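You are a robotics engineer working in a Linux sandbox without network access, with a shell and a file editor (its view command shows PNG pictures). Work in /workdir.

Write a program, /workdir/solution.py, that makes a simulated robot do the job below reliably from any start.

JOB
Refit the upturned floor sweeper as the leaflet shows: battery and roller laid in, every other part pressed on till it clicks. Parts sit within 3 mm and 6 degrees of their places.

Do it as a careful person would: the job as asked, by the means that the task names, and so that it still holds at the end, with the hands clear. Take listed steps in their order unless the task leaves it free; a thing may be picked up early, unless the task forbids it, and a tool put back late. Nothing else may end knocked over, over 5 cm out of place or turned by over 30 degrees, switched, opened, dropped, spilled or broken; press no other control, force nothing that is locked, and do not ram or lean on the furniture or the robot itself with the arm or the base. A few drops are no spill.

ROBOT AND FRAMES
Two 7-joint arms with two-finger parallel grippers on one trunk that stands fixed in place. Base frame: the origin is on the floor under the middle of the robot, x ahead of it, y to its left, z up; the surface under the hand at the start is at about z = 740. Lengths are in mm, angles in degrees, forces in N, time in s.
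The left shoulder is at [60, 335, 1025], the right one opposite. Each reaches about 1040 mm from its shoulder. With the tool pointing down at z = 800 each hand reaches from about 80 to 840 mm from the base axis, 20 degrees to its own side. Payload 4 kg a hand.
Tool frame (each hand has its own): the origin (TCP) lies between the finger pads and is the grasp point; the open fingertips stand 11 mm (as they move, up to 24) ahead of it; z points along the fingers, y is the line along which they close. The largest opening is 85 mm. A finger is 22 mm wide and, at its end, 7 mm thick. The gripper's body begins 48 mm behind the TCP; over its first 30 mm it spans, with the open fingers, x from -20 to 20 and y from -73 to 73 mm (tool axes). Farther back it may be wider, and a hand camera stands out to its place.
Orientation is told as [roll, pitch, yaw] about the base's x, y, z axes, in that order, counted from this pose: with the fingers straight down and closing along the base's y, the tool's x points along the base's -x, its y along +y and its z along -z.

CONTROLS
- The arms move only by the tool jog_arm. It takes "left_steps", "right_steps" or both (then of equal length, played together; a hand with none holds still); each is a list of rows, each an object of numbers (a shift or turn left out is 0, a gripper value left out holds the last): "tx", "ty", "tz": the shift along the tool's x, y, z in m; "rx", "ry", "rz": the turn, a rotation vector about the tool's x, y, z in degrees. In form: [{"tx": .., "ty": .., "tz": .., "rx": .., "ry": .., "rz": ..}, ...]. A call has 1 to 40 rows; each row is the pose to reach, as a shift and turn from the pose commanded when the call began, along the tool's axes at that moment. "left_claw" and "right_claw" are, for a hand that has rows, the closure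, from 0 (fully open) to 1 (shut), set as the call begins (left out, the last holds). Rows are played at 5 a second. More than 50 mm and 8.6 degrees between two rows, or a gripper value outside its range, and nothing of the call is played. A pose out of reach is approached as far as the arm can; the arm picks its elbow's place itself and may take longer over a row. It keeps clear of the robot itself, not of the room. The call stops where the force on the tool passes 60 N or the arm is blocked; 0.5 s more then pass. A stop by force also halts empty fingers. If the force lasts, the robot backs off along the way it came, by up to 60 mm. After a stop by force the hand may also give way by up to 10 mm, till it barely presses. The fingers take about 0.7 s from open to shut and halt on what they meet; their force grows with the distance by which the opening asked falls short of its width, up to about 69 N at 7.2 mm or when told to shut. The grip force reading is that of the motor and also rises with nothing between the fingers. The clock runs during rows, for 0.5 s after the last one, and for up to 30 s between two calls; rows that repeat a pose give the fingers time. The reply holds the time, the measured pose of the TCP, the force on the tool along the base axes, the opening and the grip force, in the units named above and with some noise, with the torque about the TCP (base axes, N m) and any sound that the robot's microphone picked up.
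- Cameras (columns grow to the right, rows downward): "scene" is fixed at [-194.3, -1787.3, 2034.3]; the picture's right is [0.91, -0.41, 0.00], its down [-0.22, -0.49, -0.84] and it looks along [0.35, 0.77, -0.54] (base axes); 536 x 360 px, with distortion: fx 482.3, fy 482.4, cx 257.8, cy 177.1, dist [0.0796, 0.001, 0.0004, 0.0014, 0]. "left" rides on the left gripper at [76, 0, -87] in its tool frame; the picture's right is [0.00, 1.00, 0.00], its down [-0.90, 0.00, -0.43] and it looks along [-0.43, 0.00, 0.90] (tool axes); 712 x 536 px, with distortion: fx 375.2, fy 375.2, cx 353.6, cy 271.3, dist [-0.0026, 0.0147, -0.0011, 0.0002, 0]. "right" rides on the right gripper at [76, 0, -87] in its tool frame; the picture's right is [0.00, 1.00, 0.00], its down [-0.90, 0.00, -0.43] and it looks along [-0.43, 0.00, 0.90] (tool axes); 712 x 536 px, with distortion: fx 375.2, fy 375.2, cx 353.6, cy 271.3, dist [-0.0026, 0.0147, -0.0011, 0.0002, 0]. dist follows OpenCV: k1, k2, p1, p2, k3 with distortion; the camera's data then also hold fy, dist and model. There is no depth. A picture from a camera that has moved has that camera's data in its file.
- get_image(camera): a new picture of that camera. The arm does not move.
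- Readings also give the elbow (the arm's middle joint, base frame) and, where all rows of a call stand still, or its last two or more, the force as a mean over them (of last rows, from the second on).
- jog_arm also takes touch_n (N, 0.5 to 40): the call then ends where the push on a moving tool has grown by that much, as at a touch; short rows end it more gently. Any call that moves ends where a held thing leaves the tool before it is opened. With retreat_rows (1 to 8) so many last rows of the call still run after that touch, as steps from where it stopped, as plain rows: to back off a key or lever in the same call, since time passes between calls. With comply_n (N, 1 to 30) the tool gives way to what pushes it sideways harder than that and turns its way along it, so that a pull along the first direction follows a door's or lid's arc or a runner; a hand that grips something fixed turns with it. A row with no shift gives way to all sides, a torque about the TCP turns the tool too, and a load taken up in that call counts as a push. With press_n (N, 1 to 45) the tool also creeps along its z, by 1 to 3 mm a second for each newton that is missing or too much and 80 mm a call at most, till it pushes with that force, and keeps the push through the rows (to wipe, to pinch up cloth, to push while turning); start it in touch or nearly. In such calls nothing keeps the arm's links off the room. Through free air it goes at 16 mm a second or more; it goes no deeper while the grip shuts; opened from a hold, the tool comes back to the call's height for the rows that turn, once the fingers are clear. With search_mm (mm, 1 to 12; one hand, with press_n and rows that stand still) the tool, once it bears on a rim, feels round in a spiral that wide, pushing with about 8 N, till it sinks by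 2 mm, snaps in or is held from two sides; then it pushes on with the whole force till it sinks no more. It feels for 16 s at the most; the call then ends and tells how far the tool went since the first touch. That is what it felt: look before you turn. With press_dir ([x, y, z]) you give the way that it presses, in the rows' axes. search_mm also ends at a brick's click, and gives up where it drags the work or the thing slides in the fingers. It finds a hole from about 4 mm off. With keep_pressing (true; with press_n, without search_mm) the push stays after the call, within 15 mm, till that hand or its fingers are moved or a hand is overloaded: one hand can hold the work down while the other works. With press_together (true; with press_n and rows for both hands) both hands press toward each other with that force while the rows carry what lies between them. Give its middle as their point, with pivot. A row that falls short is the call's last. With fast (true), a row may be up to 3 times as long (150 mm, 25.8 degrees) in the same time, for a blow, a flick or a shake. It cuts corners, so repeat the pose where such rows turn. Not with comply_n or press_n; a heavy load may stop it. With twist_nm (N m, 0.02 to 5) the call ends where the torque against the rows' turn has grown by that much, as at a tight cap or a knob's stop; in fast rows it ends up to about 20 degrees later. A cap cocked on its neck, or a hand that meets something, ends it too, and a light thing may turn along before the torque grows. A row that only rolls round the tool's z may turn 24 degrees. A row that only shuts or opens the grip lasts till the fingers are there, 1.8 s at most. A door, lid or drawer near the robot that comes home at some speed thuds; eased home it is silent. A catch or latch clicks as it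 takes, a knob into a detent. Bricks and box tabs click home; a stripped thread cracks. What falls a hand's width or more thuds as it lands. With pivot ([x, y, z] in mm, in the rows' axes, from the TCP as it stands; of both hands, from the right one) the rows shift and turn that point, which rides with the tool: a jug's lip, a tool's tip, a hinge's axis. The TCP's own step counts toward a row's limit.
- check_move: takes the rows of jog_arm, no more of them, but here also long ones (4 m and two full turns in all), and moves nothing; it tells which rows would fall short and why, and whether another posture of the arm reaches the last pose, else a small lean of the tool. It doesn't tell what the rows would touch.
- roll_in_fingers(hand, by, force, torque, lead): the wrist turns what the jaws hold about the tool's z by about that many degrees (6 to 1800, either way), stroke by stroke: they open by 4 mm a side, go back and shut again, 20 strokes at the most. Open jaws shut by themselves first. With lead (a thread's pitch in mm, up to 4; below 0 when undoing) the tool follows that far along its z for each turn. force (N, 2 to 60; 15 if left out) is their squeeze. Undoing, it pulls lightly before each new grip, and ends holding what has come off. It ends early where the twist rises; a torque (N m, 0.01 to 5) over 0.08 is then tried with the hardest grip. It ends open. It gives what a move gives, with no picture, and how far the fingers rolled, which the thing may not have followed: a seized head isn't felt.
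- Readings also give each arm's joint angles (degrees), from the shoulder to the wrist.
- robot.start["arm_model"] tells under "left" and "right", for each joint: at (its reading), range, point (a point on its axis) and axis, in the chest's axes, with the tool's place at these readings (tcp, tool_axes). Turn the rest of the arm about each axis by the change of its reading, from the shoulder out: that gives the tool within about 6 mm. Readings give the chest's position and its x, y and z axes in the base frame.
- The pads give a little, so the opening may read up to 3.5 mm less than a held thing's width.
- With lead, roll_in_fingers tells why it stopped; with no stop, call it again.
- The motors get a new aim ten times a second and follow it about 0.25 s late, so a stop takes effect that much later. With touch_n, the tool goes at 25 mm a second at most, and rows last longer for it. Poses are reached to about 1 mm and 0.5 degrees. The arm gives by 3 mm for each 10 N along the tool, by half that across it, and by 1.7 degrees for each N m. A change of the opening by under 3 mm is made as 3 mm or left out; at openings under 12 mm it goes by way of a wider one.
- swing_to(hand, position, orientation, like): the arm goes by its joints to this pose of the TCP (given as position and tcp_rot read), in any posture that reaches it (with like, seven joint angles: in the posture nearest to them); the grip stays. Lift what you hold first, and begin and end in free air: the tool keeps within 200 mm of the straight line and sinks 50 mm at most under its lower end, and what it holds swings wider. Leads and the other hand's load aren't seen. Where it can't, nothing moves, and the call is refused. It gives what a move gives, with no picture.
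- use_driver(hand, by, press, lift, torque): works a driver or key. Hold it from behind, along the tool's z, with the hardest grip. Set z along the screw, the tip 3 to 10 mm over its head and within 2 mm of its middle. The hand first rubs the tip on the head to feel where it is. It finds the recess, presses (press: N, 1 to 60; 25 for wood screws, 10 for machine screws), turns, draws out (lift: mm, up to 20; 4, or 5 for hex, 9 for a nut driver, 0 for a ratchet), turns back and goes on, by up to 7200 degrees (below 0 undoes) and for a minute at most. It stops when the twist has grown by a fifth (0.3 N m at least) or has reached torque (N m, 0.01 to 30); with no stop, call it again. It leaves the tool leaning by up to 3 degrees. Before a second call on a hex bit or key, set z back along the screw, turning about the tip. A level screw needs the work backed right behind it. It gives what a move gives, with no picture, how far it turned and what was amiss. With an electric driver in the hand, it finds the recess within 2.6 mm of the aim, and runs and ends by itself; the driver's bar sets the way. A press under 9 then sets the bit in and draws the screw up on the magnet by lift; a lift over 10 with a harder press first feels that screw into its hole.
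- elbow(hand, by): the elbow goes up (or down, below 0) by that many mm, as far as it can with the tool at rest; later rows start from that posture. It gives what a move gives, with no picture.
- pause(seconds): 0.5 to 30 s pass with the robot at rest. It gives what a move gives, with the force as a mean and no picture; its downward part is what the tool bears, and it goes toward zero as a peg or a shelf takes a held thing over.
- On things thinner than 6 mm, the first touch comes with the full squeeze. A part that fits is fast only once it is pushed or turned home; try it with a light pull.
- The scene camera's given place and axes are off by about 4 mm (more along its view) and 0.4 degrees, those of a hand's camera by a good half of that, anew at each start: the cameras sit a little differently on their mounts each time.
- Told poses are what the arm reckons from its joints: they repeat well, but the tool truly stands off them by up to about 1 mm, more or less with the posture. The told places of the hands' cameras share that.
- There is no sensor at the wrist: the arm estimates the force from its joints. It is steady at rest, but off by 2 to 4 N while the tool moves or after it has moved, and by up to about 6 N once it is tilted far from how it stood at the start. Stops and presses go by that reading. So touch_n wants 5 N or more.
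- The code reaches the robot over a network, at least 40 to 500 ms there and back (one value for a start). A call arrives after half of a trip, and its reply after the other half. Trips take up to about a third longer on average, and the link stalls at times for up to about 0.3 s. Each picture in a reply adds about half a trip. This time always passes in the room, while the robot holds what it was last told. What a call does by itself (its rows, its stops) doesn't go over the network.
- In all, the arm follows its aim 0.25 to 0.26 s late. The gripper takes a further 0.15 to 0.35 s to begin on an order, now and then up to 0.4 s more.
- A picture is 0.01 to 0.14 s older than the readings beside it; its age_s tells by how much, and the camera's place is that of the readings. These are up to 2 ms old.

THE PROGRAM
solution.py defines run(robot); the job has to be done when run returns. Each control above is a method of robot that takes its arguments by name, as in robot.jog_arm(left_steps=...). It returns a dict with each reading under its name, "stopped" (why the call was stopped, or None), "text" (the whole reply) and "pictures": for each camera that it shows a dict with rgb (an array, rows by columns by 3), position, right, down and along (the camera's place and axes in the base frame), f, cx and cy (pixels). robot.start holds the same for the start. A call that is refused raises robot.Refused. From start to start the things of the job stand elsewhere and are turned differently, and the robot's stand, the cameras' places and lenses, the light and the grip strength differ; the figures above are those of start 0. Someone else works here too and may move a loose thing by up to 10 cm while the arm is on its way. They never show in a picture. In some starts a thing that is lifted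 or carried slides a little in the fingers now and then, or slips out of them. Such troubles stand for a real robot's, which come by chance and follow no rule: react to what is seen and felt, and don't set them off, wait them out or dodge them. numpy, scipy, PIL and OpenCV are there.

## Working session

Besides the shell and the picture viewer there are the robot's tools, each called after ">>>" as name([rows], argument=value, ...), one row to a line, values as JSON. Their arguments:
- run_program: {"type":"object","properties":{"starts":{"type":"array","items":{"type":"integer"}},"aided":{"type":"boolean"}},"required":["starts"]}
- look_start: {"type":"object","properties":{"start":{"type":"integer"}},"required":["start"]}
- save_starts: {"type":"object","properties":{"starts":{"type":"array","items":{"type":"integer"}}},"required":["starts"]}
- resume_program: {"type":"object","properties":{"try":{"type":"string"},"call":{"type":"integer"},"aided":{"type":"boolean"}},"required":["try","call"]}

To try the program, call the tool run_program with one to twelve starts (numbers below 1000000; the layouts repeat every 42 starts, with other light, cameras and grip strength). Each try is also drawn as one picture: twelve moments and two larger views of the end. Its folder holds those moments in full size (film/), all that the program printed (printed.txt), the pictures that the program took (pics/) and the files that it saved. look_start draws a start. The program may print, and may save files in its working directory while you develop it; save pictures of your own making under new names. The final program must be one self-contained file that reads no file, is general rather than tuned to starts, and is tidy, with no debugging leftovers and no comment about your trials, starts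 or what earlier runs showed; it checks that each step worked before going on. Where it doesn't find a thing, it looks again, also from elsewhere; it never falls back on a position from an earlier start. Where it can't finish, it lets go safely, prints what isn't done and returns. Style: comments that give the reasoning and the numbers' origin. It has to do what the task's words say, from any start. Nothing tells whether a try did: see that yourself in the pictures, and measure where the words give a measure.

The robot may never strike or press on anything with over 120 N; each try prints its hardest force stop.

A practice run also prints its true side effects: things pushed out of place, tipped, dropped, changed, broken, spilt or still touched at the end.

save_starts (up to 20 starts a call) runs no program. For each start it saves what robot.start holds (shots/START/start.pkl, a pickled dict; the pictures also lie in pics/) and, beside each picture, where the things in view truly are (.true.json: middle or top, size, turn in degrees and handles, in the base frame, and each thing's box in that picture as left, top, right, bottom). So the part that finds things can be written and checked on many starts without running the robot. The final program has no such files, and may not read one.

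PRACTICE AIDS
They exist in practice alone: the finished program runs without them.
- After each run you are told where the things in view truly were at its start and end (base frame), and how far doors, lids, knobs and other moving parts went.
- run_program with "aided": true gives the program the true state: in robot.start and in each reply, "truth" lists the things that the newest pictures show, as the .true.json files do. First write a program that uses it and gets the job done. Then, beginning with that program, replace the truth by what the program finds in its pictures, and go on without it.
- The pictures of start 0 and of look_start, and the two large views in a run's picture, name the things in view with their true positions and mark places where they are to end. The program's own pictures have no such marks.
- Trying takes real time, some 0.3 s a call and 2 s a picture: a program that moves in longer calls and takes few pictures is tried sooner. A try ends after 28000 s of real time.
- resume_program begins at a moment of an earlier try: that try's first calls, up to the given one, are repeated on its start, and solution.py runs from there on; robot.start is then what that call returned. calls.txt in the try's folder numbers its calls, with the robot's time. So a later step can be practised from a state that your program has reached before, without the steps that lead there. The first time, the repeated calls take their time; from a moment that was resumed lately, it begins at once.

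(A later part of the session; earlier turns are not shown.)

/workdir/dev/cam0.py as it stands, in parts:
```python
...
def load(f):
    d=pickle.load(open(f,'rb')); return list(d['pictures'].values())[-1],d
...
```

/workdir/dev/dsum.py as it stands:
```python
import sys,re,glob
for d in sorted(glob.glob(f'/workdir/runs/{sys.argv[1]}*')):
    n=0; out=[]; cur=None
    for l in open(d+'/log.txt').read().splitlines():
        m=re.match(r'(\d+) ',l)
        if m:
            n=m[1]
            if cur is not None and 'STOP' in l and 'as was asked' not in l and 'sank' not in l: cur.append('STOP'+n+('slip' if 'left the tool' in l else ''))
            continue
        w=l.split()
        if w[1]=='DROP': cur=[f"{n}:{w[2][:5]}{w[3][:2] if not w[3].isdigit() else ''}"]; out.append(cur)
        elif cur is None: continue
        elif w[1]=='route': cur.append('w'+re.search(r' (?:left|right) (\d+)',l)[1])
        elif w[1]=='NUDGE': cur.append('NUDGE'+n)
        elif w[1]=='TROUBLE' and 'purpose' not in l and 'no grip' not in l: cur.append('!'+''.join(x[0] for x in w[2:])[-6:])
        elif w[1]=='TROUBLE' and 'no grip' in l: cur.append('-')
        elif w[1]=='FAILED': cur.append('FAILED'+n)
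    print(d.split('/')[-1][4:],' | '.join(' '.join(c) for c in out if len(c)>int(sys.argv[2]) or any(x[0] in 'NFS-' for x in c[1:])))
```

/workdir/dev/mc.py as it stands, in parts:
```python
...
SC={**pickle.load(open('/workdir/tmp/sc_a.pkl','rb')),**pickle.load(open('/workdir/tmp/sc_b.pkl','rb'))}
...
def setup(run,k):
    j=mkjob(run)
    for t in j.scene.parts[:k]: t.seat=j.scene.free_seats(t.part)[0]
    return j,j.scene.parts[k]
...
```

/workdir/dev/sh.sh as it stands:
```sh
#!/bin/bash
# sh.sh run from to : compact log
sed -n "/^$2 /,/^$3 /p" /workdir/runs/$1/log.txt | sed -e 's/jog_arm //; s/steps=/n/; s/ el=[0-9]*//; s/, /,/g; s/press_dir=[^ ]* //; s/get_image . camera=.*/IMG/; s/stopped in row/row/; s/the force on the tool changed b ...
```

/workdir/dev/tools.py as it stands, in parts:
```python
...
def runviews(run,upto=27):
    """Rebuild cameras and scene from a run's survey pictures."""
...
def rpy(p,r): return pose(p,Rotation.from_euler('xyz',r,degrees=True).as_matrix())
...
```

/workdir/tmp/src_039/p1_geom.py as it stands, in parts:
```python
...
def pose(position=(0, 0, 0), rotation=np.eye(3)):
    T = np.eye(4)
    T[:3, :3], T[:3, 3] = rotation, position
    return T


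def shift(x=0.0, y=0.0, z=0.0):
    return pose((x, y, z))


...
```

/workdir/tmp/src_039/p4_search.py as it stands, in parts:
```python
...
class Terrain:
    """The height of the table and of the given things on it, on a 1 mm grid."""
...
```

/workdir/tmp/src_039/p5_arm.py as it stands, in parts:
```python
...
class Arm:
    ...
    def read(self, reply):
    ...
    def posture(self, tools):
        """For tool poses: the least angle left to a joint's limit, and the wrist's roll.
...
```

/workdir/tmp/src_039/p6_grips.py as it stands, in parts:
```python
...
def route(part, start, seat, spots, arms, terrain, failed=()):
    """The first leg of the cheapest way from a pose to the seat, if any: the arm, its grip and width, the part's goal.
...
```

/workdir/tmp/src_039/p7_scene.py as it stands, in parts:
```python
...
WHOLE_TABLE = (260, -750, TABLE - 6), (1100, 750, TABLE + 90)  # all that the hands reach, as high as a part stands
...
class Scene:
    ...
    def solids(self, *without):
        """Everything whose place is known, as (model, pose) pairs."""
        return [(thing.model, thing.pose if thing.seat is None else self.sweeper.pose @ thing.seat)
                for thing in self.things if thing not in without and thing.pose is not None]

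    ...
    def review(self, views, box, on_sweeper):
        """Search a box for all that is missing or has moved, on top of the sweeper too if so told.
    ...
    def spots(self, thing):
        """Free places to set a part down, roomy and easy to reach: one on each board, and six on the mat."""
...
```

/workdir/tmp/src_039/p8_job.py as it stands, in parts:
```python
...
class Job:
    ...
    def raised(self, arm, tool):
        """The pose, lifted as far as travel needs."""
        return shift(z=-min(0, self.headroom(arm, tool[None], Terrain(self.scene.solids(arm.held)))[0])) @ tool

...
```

>>> run_program(starts=[234,235,236,237,238,239,240,241], aided=true)

```text
start 234: the program ran to its end; ended at 1550 s after 554 calls; force stops 0; side effects: none; picture: runs/040_start234/film.png
truly, at the start (base frame, mm): floor sweeper middle [579.0, 15.0, 775.0], turned -91.0 degrees; battery pack middle [665.0, 271.0, 776.0], turned -87.0 degrees; brush roller middle [512.0, 361.0, 775.0], turned 3.0 degrees; battery cover middle [687.0, -215.0, 761.0], turned -89.0 degrees; roller guard middle [546.0, -319.0, 759.0], turned 1.0 degrees; drive unit middle [423.0, 265.0, 779.0], turned 163.0 degrees; side brush middle [573.0, 267.0, 759.0], turned -87.0 degrees; drive unit middle [480.0, -217.0, 788.0], turned 1.0 degrees; side brush middle [595.0, -216.0, 759.0], turned -89.0 degrees; ball castor middle [668.0, 480.0, 757.0], turned 137.0 degrees; guard board middle [585.0, -256.0, 749.0], turned -89.0 degrees; roller board middle [560.0, 301.0, 749.0], turned -87.0 degrees
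truly, at the end (base frame, mm): floor sweeper middle [583.0, 14.0, 775.0], turned -92.0 degrees; brush roller middle [569.0, 14.0, 802.0], turned -92.0 degrees; battery cover middle [643.0, 13.0, 814.0], turned -92.0 degrees; roller guard middle [569.0, 15.0, 812.0], turned 88.0 degrees; drive unit middle [586.0, 127.0, 806.0], turned 88.0 degrees; side brush middle [668.0, 111.0, 812.0], turned 28.0 degrees; drive unit middle [580.0, -99.0, 806.0], turned -91.0 degrees; side brush middle [679.0, -78.0, 812.0], turned -91.0 degrees; ball castor middle [704.0, 11.0, 815.0], turned 52.0 degrees; roller board middle [560.0, 301.0, 749.0], turned -87.0 degrees; guard board middle [585.0, -256.0, 749.0], turned -89.0 degrees

start 235: the program ran to its end; ended at 1817 s after 620 calls; force stops 0; side effects: sweeper castor on the floor; picture: runs/040_start235/film.png
truly, at the start (base frame, mm): floor sweeper middle [535.0, -30.0, 775.0], turned -90.0 degrees; battery pack middle [633.0, 225.0, 776.0], turned -90.0 degrees; brush roller middle [476.0, 375.0, 772.0], turned -90.0 degrees; battery cover middle [627.0, -272.0, 761.0], turned -89.0 degrees; roller guard middle [486.0, -376.0, 759.0], turned 1.0 degrees; drive unit middle [397.0, 177.0, 779.0], turned -148.0 degrees; side brush middle [541.0, 225.0, 759.0], turned -90.0 degrees; drive unit middle [432.0, -293.0, 779.0], turned 104.0 degrees; side brush middle [535.0, -273.0, 759.0], turned -89.0 degrees; ball castor middle [597.0, 433.0, 757.0], turned 127.0 degrees; roller board middle [530.0, 260.0, 749.0], turned -90.0 degrees; guard board middle [525.0, -313.0, 749.0], turned -89.0 degrees
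truly, at the end (base frame, mm): floor sweeper middle [536.0, -30.0, 775.0], turned -90.0 degrees; brush roller middle [522.0, -30.0, 802.0], turned -90.0 degrees; battery cover middle [596.0, -30.0, 814.0], turned -90.0 degrees; roller guard middle [522.0, -30.0, 812.0], turned 90.0 degrees; drive unit middle [536.0, 83.0, 806.0], turned 90.0 degrees; side brush middle [634.0, 60.0, 812.0], turned -90.0 degrees; drive unit middle [536.0, -143.0, 806.0], turned -90.0 degrees; side brush middle [635.0, -120.0, 812.0], turned -90.0 degrees; guard board middle [527.0, -294.0, 749.0], turned -90.0 degrees; roller board middle [530.0, 260.0, 749.0], turned -90.0 degrees
truly, parts that move: pizza box right front ear turns from 90 (shut) to 0 (open) degrees: -0 at the start, -0 to -0 on the way, -0 at the end
FAILED the ball castor was not found at call 465

start 236: the program ran to its end; ended at 1938 s after 706 calls; force stops 0; side effects: none; picture: runs/040_start236/film.png
truly, at the start (base frame, mm): floor sweeper middle [552.0, 48.0, 775.0], turned -92.0 degrees; battery pack middle [621.0, 338.0, 776.0], turned -87.0 degrees; brush roller middle [450.0, 469.0, 774.0], turned -118.0 degrees; battery cover middle [625.0, -188.0, 761.0], turned -90.0 degrees; roller guard middle [483.0, -291.0, 759.0], turned 0.0 degrees; drive unit middle [394.0, 296.0, 779.0], turned -120.0 degrees; side brush middle [529.0, 333.0, 759.0], turned -87.0 degrees; drive unit middle [396.0, -194.0, 779.0], turned -141.0 degrees; side brush middle [533.0, -188.0, 759.0], turned -90.0 degrees; ball castor middle [613.0, 435.0, 763.0], turned -87.0 degrees; roller board middle [516.0, 367.0, 749.0], turned -87.0 degrees; guard board middle [523.0, -229.0, 749.0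], turned -90.0 degrees
truly, at the end (base frame, mm): floor sweeper middle [552.0, 48.0, 775.0], turned -92.0 degrees; brush roller middle [538.0, 48.0, 802.0], turned -92.0 degrees; battery cover middle [612.0, 46.0, 814.0], turned -92.0 degrees; roller guard middle [538.0, 48.0, 812.0], turned -92.0 degrees; drive unit middle [555.0, 161.0, 806.0], turned 88.0 degrees; side brush middle [653.0, 135.0, 812.0], turned -92.0 degrees; drive unit middle [548.0, -65.0, 806.0], turned -92.0 degrees; side brush middle [648.0, -45.0, 812.0], turned -92.0 degrees; ball castor middle [673.0, 44.0, 815.0], turned 76.0 degrees; guard board middle [523.0, -229.0, 749.0], turned -90.0 degrees

start 237: the program ran to its end; ended at 2071 s after 700 calls; force stops 0; side effects: none; picture: runs/040_start237/film.png
truly, at the start (base frame, mm): floor sweeper middle [546.0, -17.0, 775.0], turned -88.0 degrees; battery pack middle [613.0, 233.0, 776.0], turned -88.0 degrees; brush roller middle [544.0, 377.0, 772.0], turned -84.0 degrees; battery cover middle [631.0, -278.0, 761.0], turned -87.0 degrees; roller guard middle [494.0, -386.0, 759.0], turned 3.0 degrees; drive unit middle [375.0, 378.0, 774.0], turned 92.0 degrees; side brush middle [520.0, 229.0, 759.0], turned -88.0 degrees; drive unit middle [424.0, -288.0, 788.0], turned 3.0 degrees; side brush middle [539.0, -282.0, 759.0], turned -87.0 degrees; ball castor middle [606.0, 330.0, 763.0], turned -88.0 degrees; guard board middle [531.0, -322.0, 749.0], turned -87.0 degrees; roller board middle [508.0, 264.0, 749.0], turned -88.0 degrees
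truly, at the end (base frame, mm): floor sweeper middle [550.0, -16.0, 775.0], turned -89.0 degrees; brush roller middle [535.0, -16.0, 802.0], turned -89.0 degrees; battery cover middle [610.0, -15.0, 814.0], turned 91.0 degrees; roller guard middle [536.0, -16.0, 812.0], turned 91.0 degrees; drive unit middle [548.0, 97.0, 806.0], turned 91.0 degrees; side brush middle [647.0, 76.0, 812.0], turned -89.0 degrees; drive unit middle [552.0, -129.0, 806.0], turned -89.0 degrees; side brush middle [634.0, -95.0, 812.0], turned 30.0 degrees; ball castor middle [671.0, -14.0, 815.0], turned 48.0 degrees; guard board middle [531.0, -323.0, 749.0], turned -87.0 degrees; roller board middle [508.0, 264.0, 749.0], turned -88.0 degrees
truly, parts that move: pizza box right front ear turns from 90 (shut) to 0 (open) degrees: -0 at the start, -0 to -0 on the way, -0 at the end

start 238: the program ran to its end; ended at 1716 s after 584 calls; force stops 0; side effects: none; picture: runs/040_start238/film.png
truly, at the start (base frame, mm): floor sweeper middle [569.0, -26.0, 775.0], turned -88.0 degrees; battery pack middle [631.0, 223.0, 776.0], turned -90.0 degrees; brush roller middle [400.0, 365.0, 773.0], turned -74.0 degrees; battery cover middle [635.0, -287.0, 761.0], turned -88.0 degrees; roller guard middle [497.0, -393.0, 759.0], turned 2.0 degrees; drive unit middle [390.0, 204.0, 779.0], turned -113.0 degrees; side brush middle [538.0, 223.0, 759.0], turned -90.0 degrees; drive unit middle [410.0, -275.0, 779.0], turned -128.0 degrees; side brush middle [544.0, -290.0, 759.0], turned -88.0 degrees; ball castor middle [550.0, 431.0, 757.0], turned -76.0 degrees; roller board middle [528.0, 258.0, 749.0], turned -90.0 degrees; guard board middle [535.0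, -330.0, 749.0], turned -88.0 degrees
truly, at the end (base frame, mm): floor sweeper middle [572.0, -27.0, 775.0], turned -88.0 degrees; battery pack middle [632.0, -25.0, 786.0], turned -88.0 degrees; brush roller middle [558.0, -27.0, 802.0], turned -88.0 degrees; battery cover middle [648.0, -198.0, 775.0], turned -88.0 degrees; roller guard middle [558.0, -28.0, 812.0], turned 92.0 degrees; drive unit middle [568.0, 86.0, 806.0], turned 92.0 degrees; side brush middle [652.0, 56.0, 812.0], turned 152.0 degrees; drive unit middle [575.0, -140.0, 806.0], turned 91.0 degrees; side brush middle [657.0, -106.0, 812.0], turned 31.0 degrees; ball castor middle [693.0, -24.0, 815.0], turned -152.0 degrees; guard board middle [535.0, -330.0, 749.0], turned -88.0 degrees; roller board middle [528.0, 258.0, 749.0], turned -90.0 degrees
FAILED the battery cover would not go into its place at call 131

start 239: the program ran to its end; ended at 2014 s after 718 calls; force stops 0; side effects: none; picture: runs/040_start239/film.png
truly, at the start (base frame, mm): floor sweeper middle [664.0, -29.0, 775.0], turned 94.0 degrees; battery pack middle [733.0, 225.0, 776.0], turned -90.0 degrees; brush roller middle [868.0, 348.0, 757.0], turned -88.0 degrees; battery cover middle [727.0, -290.0, 761.0], turned -96.0 degrees; roller guard middle [575.0, -377.0, 759.0], turned -6.0 degrees; drive unit middle [625.0, 336.0, 779.0], turned 73.0 degrees; side brush middle [641.0, 225.0, 759.0], turned -90.0 degrees; drive unit middle [525.0, -286.0, 779.0], turned 163.0 degrees; side brush middle [636.0, -280.0, 759.0], turned -96.0 degrees; ball castor middle [730.0, 322.0, 763.0], turned -90.0 degrees; guard board middle [621.0, -319.0, 749.0], turned -96.0 degrees;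 roller board middle [630.0, 260.0, 749.0], turned -90.0 degrees
truly, at the end (base frame, mm): floor sweeper middle [656.0, -27.0, 775.0], turned 93.0 degrees; brush roller middle [670.0, -26.0, 802.0], turned 93.0 degrees; battery cover middle [596.0, -30.0, 814.0], turned -87.0 degrees; roller guard middle [670.0, -26.0, 812.0], turned 93.0 degrees; drive unit middle [650.0, 86.0, 806.0], turned -87.0 degrees; side brush middle [570.0, 49.0, 812.0], turned -147.0 degrees; drive unit middle [662.0, -140.0, 806.0], turned -87.0 degrees; side brush middle [578.0, -130.0, 812.0], turned -147.0 degrees; ball castor middle [535.0, -33.0, 815.0], turned 89.0 degrees; guard board middle [621.0, -319.0, 749.0], turned -96.0 degrees

start 240: the program ran to its end; ended at 1491 s after 540 calls; force stops 0; side effects: none; picture: runs/040_start240/film.png
truly, at the start (base frame, mm): floor sweeper middle [573.0, 18.0, 775.0], turned -89.0 degrees; battery pack middle [683.0, 262.0, 776.0], turned -101.0 degrees; brush roller middle [555.0, 554.0, 757.0], turned -5.0 degrees; battery cover middle [682.0, -230.0, 761.0], turned -90.0 degrees; roller guard middle [633.0, -385.0, 755.0], turned -22.0 degrees; drive unit middle [465.0, 257.0, 779.0], turned -101.0 degrees; side brush middle [592.0, 279.0, 759.0], turned -101.0 degrees; drive unit middle [486.0, -319.0, 779.0], turned 45.0 degrees; side brush middle [591.0, -230.0, 759.0], turned -90.0 degrees; ball castor middle [698.0, 358.0, 763.0], turned -101.0 degrees; roller board middle [588.0, 316.0, 749.0], turned -101.0 degrees; guard board middle [580.0, -270.0, 749.0], turned -90.0 degrees
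truly, at the end (base frame, mm): floor sweeper middle [580.0, 17.0, 775.0], turned -91.0 degrees; brush roller middle [566.0, 17.0, 802.0], turned -91.0 degrees; battery cover middle [640.0, 16.0, 814.0], turned -91.0 degrees; roller guard middle [566.0, 17.0, 812.0], turned -90.0 degrees; drive unit middle [581.0, 130.0, 806.0], turned -90.0 degrees; side brush middle [679.0, 106.0, 812.0], turned -90.0 degrees; drive unit middle [579.0, -96.0, 806.0], turned -90.0 degrees; side brush middle [677.0, -74.0, 812.0], turned -91.0 degrees; ball castor middle [701.0, 16.0, 815.0], turned 36.0 degrees; roller board middle [588.0, 316.0, 749.0], turned -101.0 degrees; guard board middle [580.0, -270.0, 749.0], turned -90.0 degrees

start 241: the program ran to its end; ended at 1875 s after 692 calls; force stops 0; side effects: none; picture: runs/040_start241/film.png
truly, at the start (base frame, mm): floor sweeper middle [576.0, -39.0, 775.0], turned -91.0 degrees; battery pack middle [628.0, 203.0, 776.0], turned -91.0 degrees; brush roller middle [481.0, 301.0, 775.0], turned -1.0 degrees; battery cover middle [632.0, -292.0, 761.0], turned -91.0 degrees; roller guard middle [487.0, -391.0, 759.0], turned -1.0 degrees; drive unit middle [420.0, 205.0, 788.0], turned -1.0 degrees; side brush middle [536.0, 204.0, 759.0], turned -91.0 degrees; drive unit middle [438.0, -284.0, 779.0], turned 169.0 degrees; side brush middle [540.0, -290.0, 759.0], turned -91.0 degrees; ball castor middle [496.0, 354.0, 755.0], turned -173.0 degrees; guard board middle [529.0, -330.0, 749.0], turned -91.0 degrees; roller board middle [525.0, 239.0, 749.0], turned -91.0 degrees
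truly, at the end (base frame, mm): floor sweeper middle [576.0, -39.0, 775.0], turned -91.0 degrees; brush roller middle [562.0, -38.0, 802.0], turned -91.0 degrees; battery cover middle [636.0, -39.0, 814.0], turned -91.0 degrees; roller guard middle [562.0, -38.0, 812.0], turned 89.0 degrees; drive unit middle [578.0, 74.0, 806.0], turned -90.0 degrees; side brush middle [676.0, 50.0, 812.0], turned -91.0 degrees; drive unit middle [575.0, -152.0, 806.0], turned 89.0 degrees; side brush middle [674.0, -130.0, 812.0], turned -92.0 degrees; ball castor middle [697.0, -40.0, 815.0], turned -8.0 degrees; guard board middle [529.0, -330.0, 749.0], turned -91.0 degrees; roller board middle [525.0, 239.0, 749.0], turned -91.0 degrees
truly, parts that move: pizza box right front ear turns from 90 (shut) to 0 (open) degrees: -0 at the start, -0 to -0 on the way, -0 at the end; pizza box right side turns from 90 (shut) to 0 (open) degrees: 0 at the start, 0 to 0 on the way, 0 at the end
```

```bash
cd /workdir && python dev/dsum.py 040 6; grep -c DROP runs/040*/log.txt
```

```text
start234 397:ballca w34 !bclotp w34 !chblto w34 w25
start235 391:ballca FAILED465 w25 | 488:sidebr w25 !bhblto w25 !bhblto w25 w25
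start236 50:batte w8 STOP66slip !bsootf w8 !cotbap w30 w11 | 474:ballca w34 !chblto w34 STOP506slip !csootf w34 w34 !cinwiw w34 STOP541slip !csootf w34 w34 !cinwiw w34 w34 !bclotp w34 w25
start237 421:ballca w8 !chblto w34 !chblto w34 w34 !bclotp w34 !bclotp w34 w25 | 518:sidebr NUDGE527 - w25 | 548:sidebr w25 !bhblto w25 !bhblto w25 w25
start238 89:batteco w11 !adngtN w11 !adngtN w11 !adngtN w11 !adngtN w11 !adngtN w11 !adngtN w11 !adngtN w11 !adngtN w11 !adngtN w11 !adngtN w11 !adngtN w11 !adngtN w11 !adngtN w11 !adngtN w11 !adngtN w11 !adngtN w11 !adngtN w11 !adngtN w11 !adngtN w11 !adngtN w11 !adngtN w11 !adngtN w11 !adngtN w11 !adngtN FAILED131 w33
start239 34:batte NUDGE43 - w30 | 440:ballca w34 !chblto w34 w34 !cinwiw w34 w34 !cinwiw w34 !chblto w34 w34 !bclotp w34 w25
start240 411:ballca w34 w34 !bclotp w34 !bclotp w34 w25
start241 50:batte w30 w11 STOP87slip !csootf w11 | 281:driveun NUDGE290 - NUDGE303 - w35 STOP321slip !usootf w61 w20 w61 | 477:ballca w34 !chblto w34 w34 !cinwiw w34 w34 !bclotp w34 w25
runs/040_start234/log.txt:14
runs/040_start235/log.txt:17
runs/040_start236/log.txt:16
runs/040_start237/log.txt:18
runs/040_start238/log.txt:16
runs/040_start239/log.txt:18
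runs/040_start240/log.txt:15
runs/040_start241/log.txt:16
```

```bash
cd /workdir && dev/sh.sh 040_start238 86 112 330 | cut -c1-420
```

```text
86 r n7 touch_n=10 p=[634.9,-286.4,787.4] r=[-0.4,-0.2,92.2] F=[-0.2,0.0,0.3] w=31.3 j=[16,52,23,78,-23,54,-76]
87 r n1 claw=1.00 p=[635.0,-286.3,787.8] r=[-0.4,-0.2,92.2] F=[-0.3,0.0,0.4] w=11.9 j=[16,52,23,78,-23,54,-76]
88 r n3 p=[632.9,-234.3,855.0] r=[-0.4,-0.1,92.1] F=[1.2,1.3,-1.0] w=11.9 j=[22,48,25,73,-21,63,-83]
89 r n3 claw=0.57 p=[632.6,-154.4,855.9] r=[-0.1,0.0,92.1] F=[1.5,1.1,0.3] w=36.7 j=[29,50,25,68,-21,66,-91]
# DROP battery cover 4 13 <[632.6,-181.1,826.1] [-0.2,-0.1,92.2]>
# TROUBLE dropped on purpose
90 r n1 claw=0.46 p=[632.6,-154.4,856.1] r=[-0.1,-0.1,92.1] F=[1.5,1.1,0.3] w=45.6 j=[29,50,25,68,-21,66,-91]
91 r n3 p=[632.0,-153.9,891.4] r=[-0.1,-0.1,92.1] F=[0.7,-0.3,-2.2] w=45.6 j=[29,48,26,66,-20,71,-92]
92 r n5 claw=0.00 p=[632.2,-154.2,911.1] r=[-0.1,-0.1,92.1] F=[1.5,2.4,-1.4] w=85.3 j=[29,47,26,64,-20,74,-93]
93 r n23 p=[610.7,-155.0,953.5] r=[0.1,0.1,-106.0] F=[1.7,-0.4,-2.8] w=85.3 j=[12,41,-12,64,8,75,51]
94 r n11 p=[602.3,-155.8,969.3] r=[0.1,0.0,-40.0] F=[1.8,2.2,-2.8] w=85.3 j=[4,42,-28,64,19,78,110]
95 IMG
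96 r n19 p=[669.5,-167.0,969.5] r=[-0.3,0.0,-160.0] F=[0.3,1.3,1.1] w=85.3 j=[14,49,-1,45,1,86,5]
97 IMG
98 r n20 p=[625.9,-221.2,970.0] r=[0.4,0.0,80.3] F=[0.2,3.6,-1.5] w=85.3 j=[22,41,24,63,-16,80,-100]
99 IMG
# found battery cover 0.63 <[634.3,-181.7,785.2] [42.6,-54.9,65.8]> 0.62 <[572.2,-137.8,800.1] [22.2,-0.6,-177.7]>
# state battery cover [157.8,-24.8,64.9,26.4] False
# route battery cover right 11.40 <[645.3,-207.6,797.2] [-32.1,42.9,-100.4]> <[628.6,-24.0,810.0] [0.0,0.0,-87.8]>
100 r n30 p=[654.1,-229.4,881.6] r=[-40.1,18.6,-127.3] F=[0.1,1.9,0.2] w=85.3 j=[-11,74,-22,26,-15,106,58]
101 r n9 p=[657.7,-229.9,877.2] r=[-34.1,39.5,-104.9] F=[1.7,0.1,1.0] w=85.3 j=[-11,84,-52,9,7,117,80] {'right hand out of reach,approached as far as the arm can': 'row 6 (row 6: joint 6 at its end (1 is at the shoulder); short by 3.0 mm and 4.0 degrees)'}
# TROUBLE the right arm did not get through: None
# state battery cover [157.8,-24.8,64.9,26.4] False
# route battery cover right 11.40 <[645.3,-207.6,797.2] [-32.1,42.9,-100.4]> <[628.6,-24.0,810.0] [0.0,0.0,-87.8]>
102 r n6 p=[656.7,-229.9,874.7] r=[-32.7,41.6,-102.1] F=[3.0,-1.9,0.7] w=85.3 j=[-11,85,-52,8,7,117,84] {'right hand out of reach,approached as far as the arm can': 'row 3 (row 3: joint 6 at its end (1 is at the shoulder); short by 3.0 mm and 2.0 degrees)'}
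# TROUBLE the right arm did not get through: None
# state battery cover [157.8,-24.8,64.9,26.4] False
# route battery cover right 11.40 <[645.3,-207.6,797.2] [-32.1,42.9,-100.4]> <[628.6,-24.0,810.0] [0.0,0.0,-87.8]>
103 r n6 p=[656.9,-230.0,874.3] r=[-32.2,42.9,-101.1] F=[1.3,-0.9,0.3] w=85.3 j=[-10,86,-52,6,6,118,85] {'right hand out of reach,approached as far as the arm can': 'row 3 (row 3: joint 6 at its end (1 is at the shoulder); short by 3.0 mm and 1.0 degrees)'}
# TROUBLE the right arm did not get through: None
# state battery cover [157.8,-24.8,64.9,26.4] False
# route battery cover right 11.40 <[645.3,-207.6,797.2] [-32.1,42.9,-100.4]> <[628.6,-24.0,810.0] [0.0,0.0,-87.8]>
104 r n6 p=[657.0,-230.4,863.1] r=[-31.7,42.7,-100.6] F=[2.5,-1.2,0.2] w=85.3 j=[-11,86,-52,8,7,116,86] {'right hand out of reach,approached as far as the arm can': 'row 4 (row 4: joint 6 at its end (1 is at the shoulder); short by 10.0 mm and 0.0 degrees)'}
105 r n4 p=[658.0,-231.2,853.2] r=[-31.6,42.7,-100.5] F=[3.5,-0.3,-2.1] w=85.3 j=[-11,87,-51,8,7,116,86] {'right hand out of reach,approached as far as the arm can': 'row 2 (row 2: joint 6 at its end (1 is at the shoulder); short by 9.0 mm and 0.0 degrees)'}
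# TROUBLE the right arm did not get through: None
# state battery cover [157.8,-24.8,64.9,26.4] False
# route battery cover right 11.40 <[645.3,-207.6,797.2] [-32.1,42.9,-100.4]> <[628.6,-24.0,810.0] [0.0,0.0,-87.8]>
106 r n5 p=[657.4,-230.0,864.4] r=[-31.7,42.7,-100.6] F=[2.6,1.0,1.6] w=85.3 j=[-11,86,-51,8,6,117,86] {'right hand out of reach,approached as far as the arm can': 'row 3 (row 3: joint 6 at its end (1 is at the shoulder); short by 11.0 mm and 1.0 degrees)'}
# TROUBLE the right arm did not get through: None
# state battery cover [157.8,-24.8,64.9,26.4] False
# route battery cover right 11.40 <[645.3,-207.6,797.2] [-32.1,42.9,-100.4]> <[628.6,-24.0,810.0] [0.0,0.0,-87.8]>
107 r n6 p=[656.4,-229.2,873.0] r=[-31.7,43.0,-100.2] F=[2.1,-0.5,-0.5] w=85.3 j=[-10,86,-51,7,6,118,86] {'right hand out of reach,approached as far as the arm can': 'row 3 (row 3: joint 6 at its end (1 is at the shoulder); short by 3.0 mm and 1.0 degrees)'}
# TROUBLE the right arm did not get through: None
# state battery cover [157.8,-24.8,64.9,26.4] False
# route battery cover right 11.40 <[645.3,-207.6,797.2] [-32.1,42.9,-100.4]> <[628.6,-24.0,810.0] [0.0,0.0,-87.8]>
108 r n6 p=[657.1,-230.8,874.3] r=[-31.6,43.0,-100.2] F=[2.6,0.6,-3.2] w=85.3 j=[-10,86,-51,6,6,118,86] {'right hand out of reach,approached as far as the arm can': 'row 3 (row 3: joint 6 at its end (1 is at the shoulder); short by 3.0 mm and 0.0 degrees)'}
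# TROUBLE the right arm did not get through: None
# state battery cover [157.8,-24.8,64.9,26.4] False
# route battery cover right 11.40 <[645.3,-207.6,797.2] [-32.1,42.9,-100.4]> <[628.6,-24.0,810.0] [0.0,0.0,-87.8]>
109 r n6 p=[658.1,-231.1,862.1] r=[-31.6,43.0,-100.2] F=[2.0,-0.3,1.4] w=85.3 j=[-10,87,-51,5,6,119,87] {'right hand out of reach,approached as far as the arm can': 'row 4 (row 4: joint 6 at its end (1 is at the shoulder); short by 9.0 mm and 0.0 degrees)'}
110 r n4 p=[658.2,-229.8,846.8] r=[-31.7,43.0,-100.3] F=[1.2,-0.3,0.3] w=85.3 j=[-10,88,-51,5,6,118,87] {'right hand out of reach,approached as far as the arm can': 'row 2 (row 2: joint 6 at its end (1 is at the shoulder); short by 5.0 mm and 0.0 degrees)'}
# TROUBLE the right arm did not get through: None
# state battery cover [157.8,-24.8,64.9,26.4] False
# route battery cover right 11.40 <[645.3,-207.6,797.2] [-32.1,42.9,-100.4]> <[628.6,-24.0,810.0] [0.0,0.0,-87.8]>
111 r n6 p=[656.9,-229.3,874.4] r=[-31.6,43.0,-100.7] F=[3.4,0.2,-1.6] w=85.3 j=[-11,85,-51,9,6,116,85] {'right hand out of reach,approached as far as the arm can': 'row 3 (row 3: joint 6 at its end (1 is at the shoulder); short by 3.0 mm and 1.0 degrees)'}
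# TROUBLE the right arm did not get through: None
# state battery cover [157.8,-24.8,64.9,26.4] False
# route battery cover right 11.40 <[645.3,-207.6,797.2] [-32.1,42.9,-100.4]> <[628.6,-24.0,810.0] [0.0,0.0,-87.8]>
112 r n6 p=[657.4,-230.7,873.6] r=[-31.6,42.9,-100.7] F=[2.7,-0.3,-1.4] w=85.3 j=[-11,85,-51,9,6,117,85] {'right hand out of reach,approached as far as the arm can': 'row 3 (row 3: joint 6 at its end (1 is at the shoulder); short by 4.0 mm and 1.0 degrees)'}
```

```bash
cd /workdir && dev/sh.sh 040_start235 378 394 220 | cut -c1-300
```

```text
378 l n5 claw=1.00 p=[534.5,83.8,869.6] r=[0.2,0.1,179.9] F=[1.2,0.7,-1.4] w=0.0 j=[20,41,-12,82,10,58,-34]
379 l n6 touch_n=8 p=[535.1,83.4,861.2] r=[0.2,0.1,179.9] F=[0.9,-0.4,-1.5] w=0.0 j=[20,41,-12,83,10,57,-35] STOP row 6 (left hand): TOUCH
380 l n8 press_n=45 p=[534.9,83.0,859.6] r=[0.3,0.8,179.8] F=[-13.7,7.9,45.4] w=0.0 j=[20,41,-12,84,10,55,-35] {'heard': 'snap'}
381 l n5 press_n=4 p=[535.0,83.1,859.9] r=[0.2,0.2,179.8] F=[-0.8,0.3,3.3] w=0.0 j=[20,41,-12,83,10,56,-34]
382 l n3 p=[535.3,84.0,890.8] r=[0.2,0.2,179.9] F=[0.2,-0.7,-2.8] w=0.0 j=[20,39,-12,81,9,61,-34]
383 l n5 claw=0.00 p=[535.3,84.0,911.4] r=[0.2,0.3,179.9] F=[1.4,-1.3,-1.5] w=85.2 j=[20,38,-12,79,8,64,-34]
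384 IMG
# sweeper 0.83 <[535.4,-29.7,810.3] [-0.0,0.1,-90.0]> [0.3,0.1]
# refit drive unit 0.70 <[534.7,84.1,775.4] [-0.0,0.1,-90.0]> [1.0,0.0]
# state drive unit [1.0,0.0,0.0,0.0] True
# state ball castor [469.7,-49.5,135.6,0.0] False
# route ball castor left 34 <[590.2,421.2,769.5] [-7.5,45.6,-127.2]> <[698.0,452.5,764.0] [0.0,-45.0,-90.0]>
385 l n21 p=[577.2,398.4,807.3] r=[-8.0,45.4,-127.3] F=[0.0,-1.2,0.3] w=85.2 j=[43,54,40,109,40,23,-112]
386 IMG
# refit ball castor 0.67 <[598.7,436.1,760.0] [149.5,-33.8,-81.0]> [0.7,0.8]
387 l n5 claw=0.36 p=[579.8,400.9,789.6] r=[-6.9,45.7,-127.6] F=[1.0,0.3,-0.6] w=54.5 j=[44,57,42,110,41,18,-114]
388 l n8 touch_n=10 p=[590.2,421.1,768.9] r=[-6.9,45.7,-127.6] F=[0.1,-1.7,1.0] w=54.5 j=[42,61,43,109,41,14,-115]
389 l n1 claw=1.00 p=[590.1,421.0,769.0] r=[-6.9,45.7,-127.6] F=[0.2,-1.7,1.2] w=33.5 j=[42,61,43,109,41,14,-115]
390 l n9 p=[627.5,429.5,792.7] r=[-42.3,16.1,178.7] F=[0.7,-1.1,-1.0] w=33.5 j=[23,54,18,94,50,40,-59]
391 l n3 claw=0.31 p=[641.3,431.0,785.4] r=[-44.6,0.7,165.4] F=[1.5,-0.3,1.3] w=59.2 j=[19,56,12,88,52,47,-38]
# DROP ball castor 10 26 <[646.3,442.4,773.1] [95.9,-15.4,-101.8]>
# TROUBLE dropped on purpose
392 l n1 claw=0.20 p=[641.1,431.3,785.9] r=[-44.7,0.8,165.5] F=[1.8,0.0,1.3] w=68.0 j=[19,56,12,88,52,47,-38] {'heard': 'thud'}
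393 l n3 p=[635.2,407.2,810.5] r=[-44.7,0.9,165.5] F=[0.6,0.7,1.9] w=68.0 j=[21,54,11,88,50,50,-37]
394 l n5 claw=0.00 p=[635.5,407.5,830.4] r=[-44.7,0.8,165.5] F=[1.4,-0.1,-1.3] w=85.2 j=[20,51,10,88,49,52,-35]
```

```bash
cd /workdir && cat tmp/c217.py | head -40 && cat dev/ed.py
```

```text
import sys; A=sys.argv[1:]; sys.argv=sys.argv[:1]
exec(open('/workdir/dev/mc.py').read())
import os
run='038_start217'; f=f'/workdir/tmp/sc_{run}.pkl'
if not os.path.exists(f):
    V,sc,truth,sv=runviews(run); sc.review(sv,WHOLE_TABLE,False); pickle.dump(([t.pose for t in sc.things],sc.mat),open(f,'wb'))
SC[run]=pickle.load(open(f,'rb')); j,thing=setup(run,8)
j.scene.parts[7].seat=thing.part.seats[1] if j.scene.sweeper.pose[1,0]>0 else thing.part.seats[0]
print(j.scene.free_seats(thing.part)[0][:3,3], np.round(j.scene.spots(thing))[:,:2].tolist())
j.scene.parts[7].seat=min(thing.part.seats,key=lambda s:-(j.scene.sweeper.pose@s)[1,3])
for p,r in ([721,-274,769],[180,0,43]),([902,-451,752],[-179,0,120]),([886,-467,749],[-23,-35,157]),([890,-459,749],[42,0,116]):
    T=rpy(p,r); s=''
    for n in range(4):
        thing.pose=T; leg=routed(j,thing,T)
        if not leg: s+=' NONE'; break
        T=leg[3]; s+=f" | {leg[0].side[0]} w{leg[2]} -> {T[:3,3].round()} tilt{angle(T[:3,2],Z):.0f} up{T[2,:3].round(1)}"
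        if T[2,3]>800: break
    print(s)
cv2.imwrite('tmp/a.png',drawscene(j,thing,shift(650,-200,750),half=420,k=.7))
def edit(p,*pairs):
    s=open(p).read()
    for old,new in pairs:
        assert s.count(old)==1,(p,old,s.count(old))
        s=s.replace(old,new)
    open(p,'w').write(s)
def cut(p,a,b,new):
    s=open(p).read(); i=s.index(a); j=s.index(b,i) if b else len(s); open(p,'w').write(s[:i]+new+s[j:])
```

```bash
cd /workdir && cat > tmp/c238.py <<'E'
import sys; A=sys.argv[1:]; sys.argv=sys.argv[:1]
exec(open('/workdir/dev/mc.py').read())
import os
run='040_start238'; f=f'/workdir/tmp/sc_{run}.pkl'
if not os.path.exists(f):
    V,sc,truth,sv=runviews(run); sc.review(sv,WHOLE_TABLE,False); pickle.dump(([t.pose for t in sc.things],sc.mat),open(f,'wb'))
SC[run]=pickle.load(open(f,'rb')); j,thing=setup(run,1)
T=rpy([634.3,-181.7,785.2],[42.6,-54.9,65.8]); thing.pose=T
for n in range(6):
    seat=j.scene.sweeper.pose@thing.part.seats[0]
    leg=route(thing.part,T,seat,j.scene.spots(thing),j.arms,Terrain(j.scene.solids(thing)),thing.failed)
    arm,grip,width,goal=leg; tool=T@grip
    up=j.raised(arm, shift(z=15) @ tool @ shift(z=-35))
    print(arm.side,width,tool[:3,3].round(),tool[:3,2].round(2),'margins',arm.posture(np.array([tool,tool@shift(z=-30),shift(z=30)@tool,shift(z=60)@tool,up]))[0].round(),up[2,3].round(),goal[:3,3].round())
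    thing.failed.append((grip,width))
E
OMP_NUM_THREADS=1 python tmp/c238.py 2>&1 | tail; sed -n 1,60p dev/mc.py
```

```text
right 11.4 [ 645. -208.  797.] [-0.42  0.66 -0.62] margins [  8. -14.   9.   8. -15.] 834.0 [629. -24. 810.]
right 38.0 [ 641. -207.  800.] [ 0.13  0.82 -0.56] margins [53. 56. 54. 56. 57.] 834.0 [629. -24. 810.]
right 11.4 [ 649. -200.  809.] [-0.44  0.45 -0.78] margins [  3. -15.   2.  -2. -15.] 851.0 [629. -24. 810.]
right 11.4 [ 645. -208.  797.] [-0.42  0.66 -0.62] margins [  8. -14.   9.   8. -15.] 834.0 [629. -24. 810.]
right 11.4 [ 648. -200.  807.] [-0.43  0.21 -0.88] margins [  3. -15.  -1.  -7. -15.] 853.0 [629. -24. 810.]
right 38.0 [ 641. -207.  800.] [ 0.13  0.82 -0.56] margins [53. 56. 54. 56. 57.] 834.0 [629. -24. 810.]
exec(open('/workdir/dev/tools.py').read())
SC={**pickle.load(open('/workdir/tmp/sc_a.pkl','rb')),**pickle.load(open('/workdir/tmp/sc_b.pkl','rb'))}
def mkjob(run):
    r=FakeRobot(); r.start=pickle.load(open(f'/workdir/runs/{run}/start.pkl','rb')); j=Job(r)
    for t,T in zip(j.scene.things,SC[run][0]): t.pose=T
    j.scene.mat=SC[run][1]; j.scene.mat[0][:,2]=TABLE; return j
def com(m): 
    v=np.array([h.volume for h in m.hulls]); c=np.array([h.points[h.vertices].mean(0) for h in m.hulls]); return v@c/v.sum()
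def stable(m,rng):
    c=m.corners-com(m); up=unit(rng.normal(size=3))
    for s in np.repeat([.15,.05,.015,.004,.001],25):
        ups=unit(up+s*rng.normal(size=(60,3))); ups=np.vstack([up,ups]); up=ups[(-(c@ups.T).min(0)).argmin()]
    return up
def fallen(j,thing,rng,where):
    """A random resting pose near the sweeper's rim on the mat / on a board / on the sweeper."""
    m=thing.model; ter=Terrain(j.scene.solids(thing)); S=j.scene.sweeper.pose[:3,3]; pts=np.vstack([m.corners,m.patches,m.points])
    side=np.sign(thing.pose[1,3]-S[1])
    while True:
        up=stable(m,rng)
        if np.ptp(m.corners@up)<100: break
    for _ in range(3000):
        b=np.radians(side*rng.uniform(35,150)); r={'mat':rng.uniform(150,230),'board':rng.uniform(190,300),'top':rng.uniform(0,140)}[where]
        T=shift(S[0]+r*np.cos(b),S[1]+r*np.sin(b))@turn(Z,rng.uniform(0,360))@swing(up,Z)@shift(*-com(m))
        P=apply(T,pts); g={'mat':TABLE,'board':TABLE+18,'top':TABLE+70}[where]; T=shift(z=g-P[:,2].min())@T; P=apply(T,pts)
        h=ter.under(P)
        if (P[:,2]-h).min()>-0.3 and abs(h[P[:,2]<g+.6]-g).max()<0.6 and apply(T,com(m))[0]>S[0]-175: return T
def setup(run,k):
    j=mkjob(run)
    for t in j.scene.parts[:k]: t.seat=j.scene.free_seats(t.part)[0]
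    return j,j.scene.parts[k]
def routed(j,thing,T):
    sc=j.scene; seat=min(sc.free_seats(thing.part),key=lambda s:apart(sc.sweeper.pose@s,T)[0])
    return route(thing.part,T,sc.sweeper.pose@seat,sc.spots(thing),j.arms,Terrain(sc.solids(thing)))
def drawscene(j,thing,T,extra=(),half=190,k=1.0):
    thing.pose=T; ter=Terrain(j.scene.solids()); c=(apply(T,thing.model.middle)[:2]-ter.CORNER).astype(int)
    im=np.dstack([((ter.height-TABLE)*2.2+(ter.height>TABLE)*60).clip(0,255).astype(np.uint8)]*3)
    p=(j.scene.mat[0][:,:2]-ter.CORNER).astype(int); im[p[:,0],p[:,1],1]=160
    for q,col in extra:
        q=(np.atleast_2d(q)[:,:2]-ter.CORNER).astype(int); im[q[:,0],q[:,1]]=col
    im=np.pad(im,((half,half),(half,half),(0,0)))[c[0]:c[0]+2*half,c[1]:c[1]+2*half][::-1,::-1]
    return cv2.resize(im,None,fx=k,fy=k,interpolation=cv2.INTER_AREA)
if __name__=='__main__' and len(sys.argv)>2:
    rng=np.random.default_rng(int(sys.argv[1])); out=[]; t0=time.time()
    while time.time()-t0<float(sys.argv[2]):
        run=list(SC)[rng.integers(len(SC))]; k=rng.integers(9); where=['mat','mat','board','top'][rng.integers(4)]
        j,thing=setup(run,k); T=fallen(j,thing,rng,where)
        if T is None: continue
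        thing.pose=T; out.append((run,k,where,T,routed(j,thing,T) is not None))
    pickle.dump(out,open(f'/workdir/tmp/mc{sys.argv[1]}.pkl','wb'))
```

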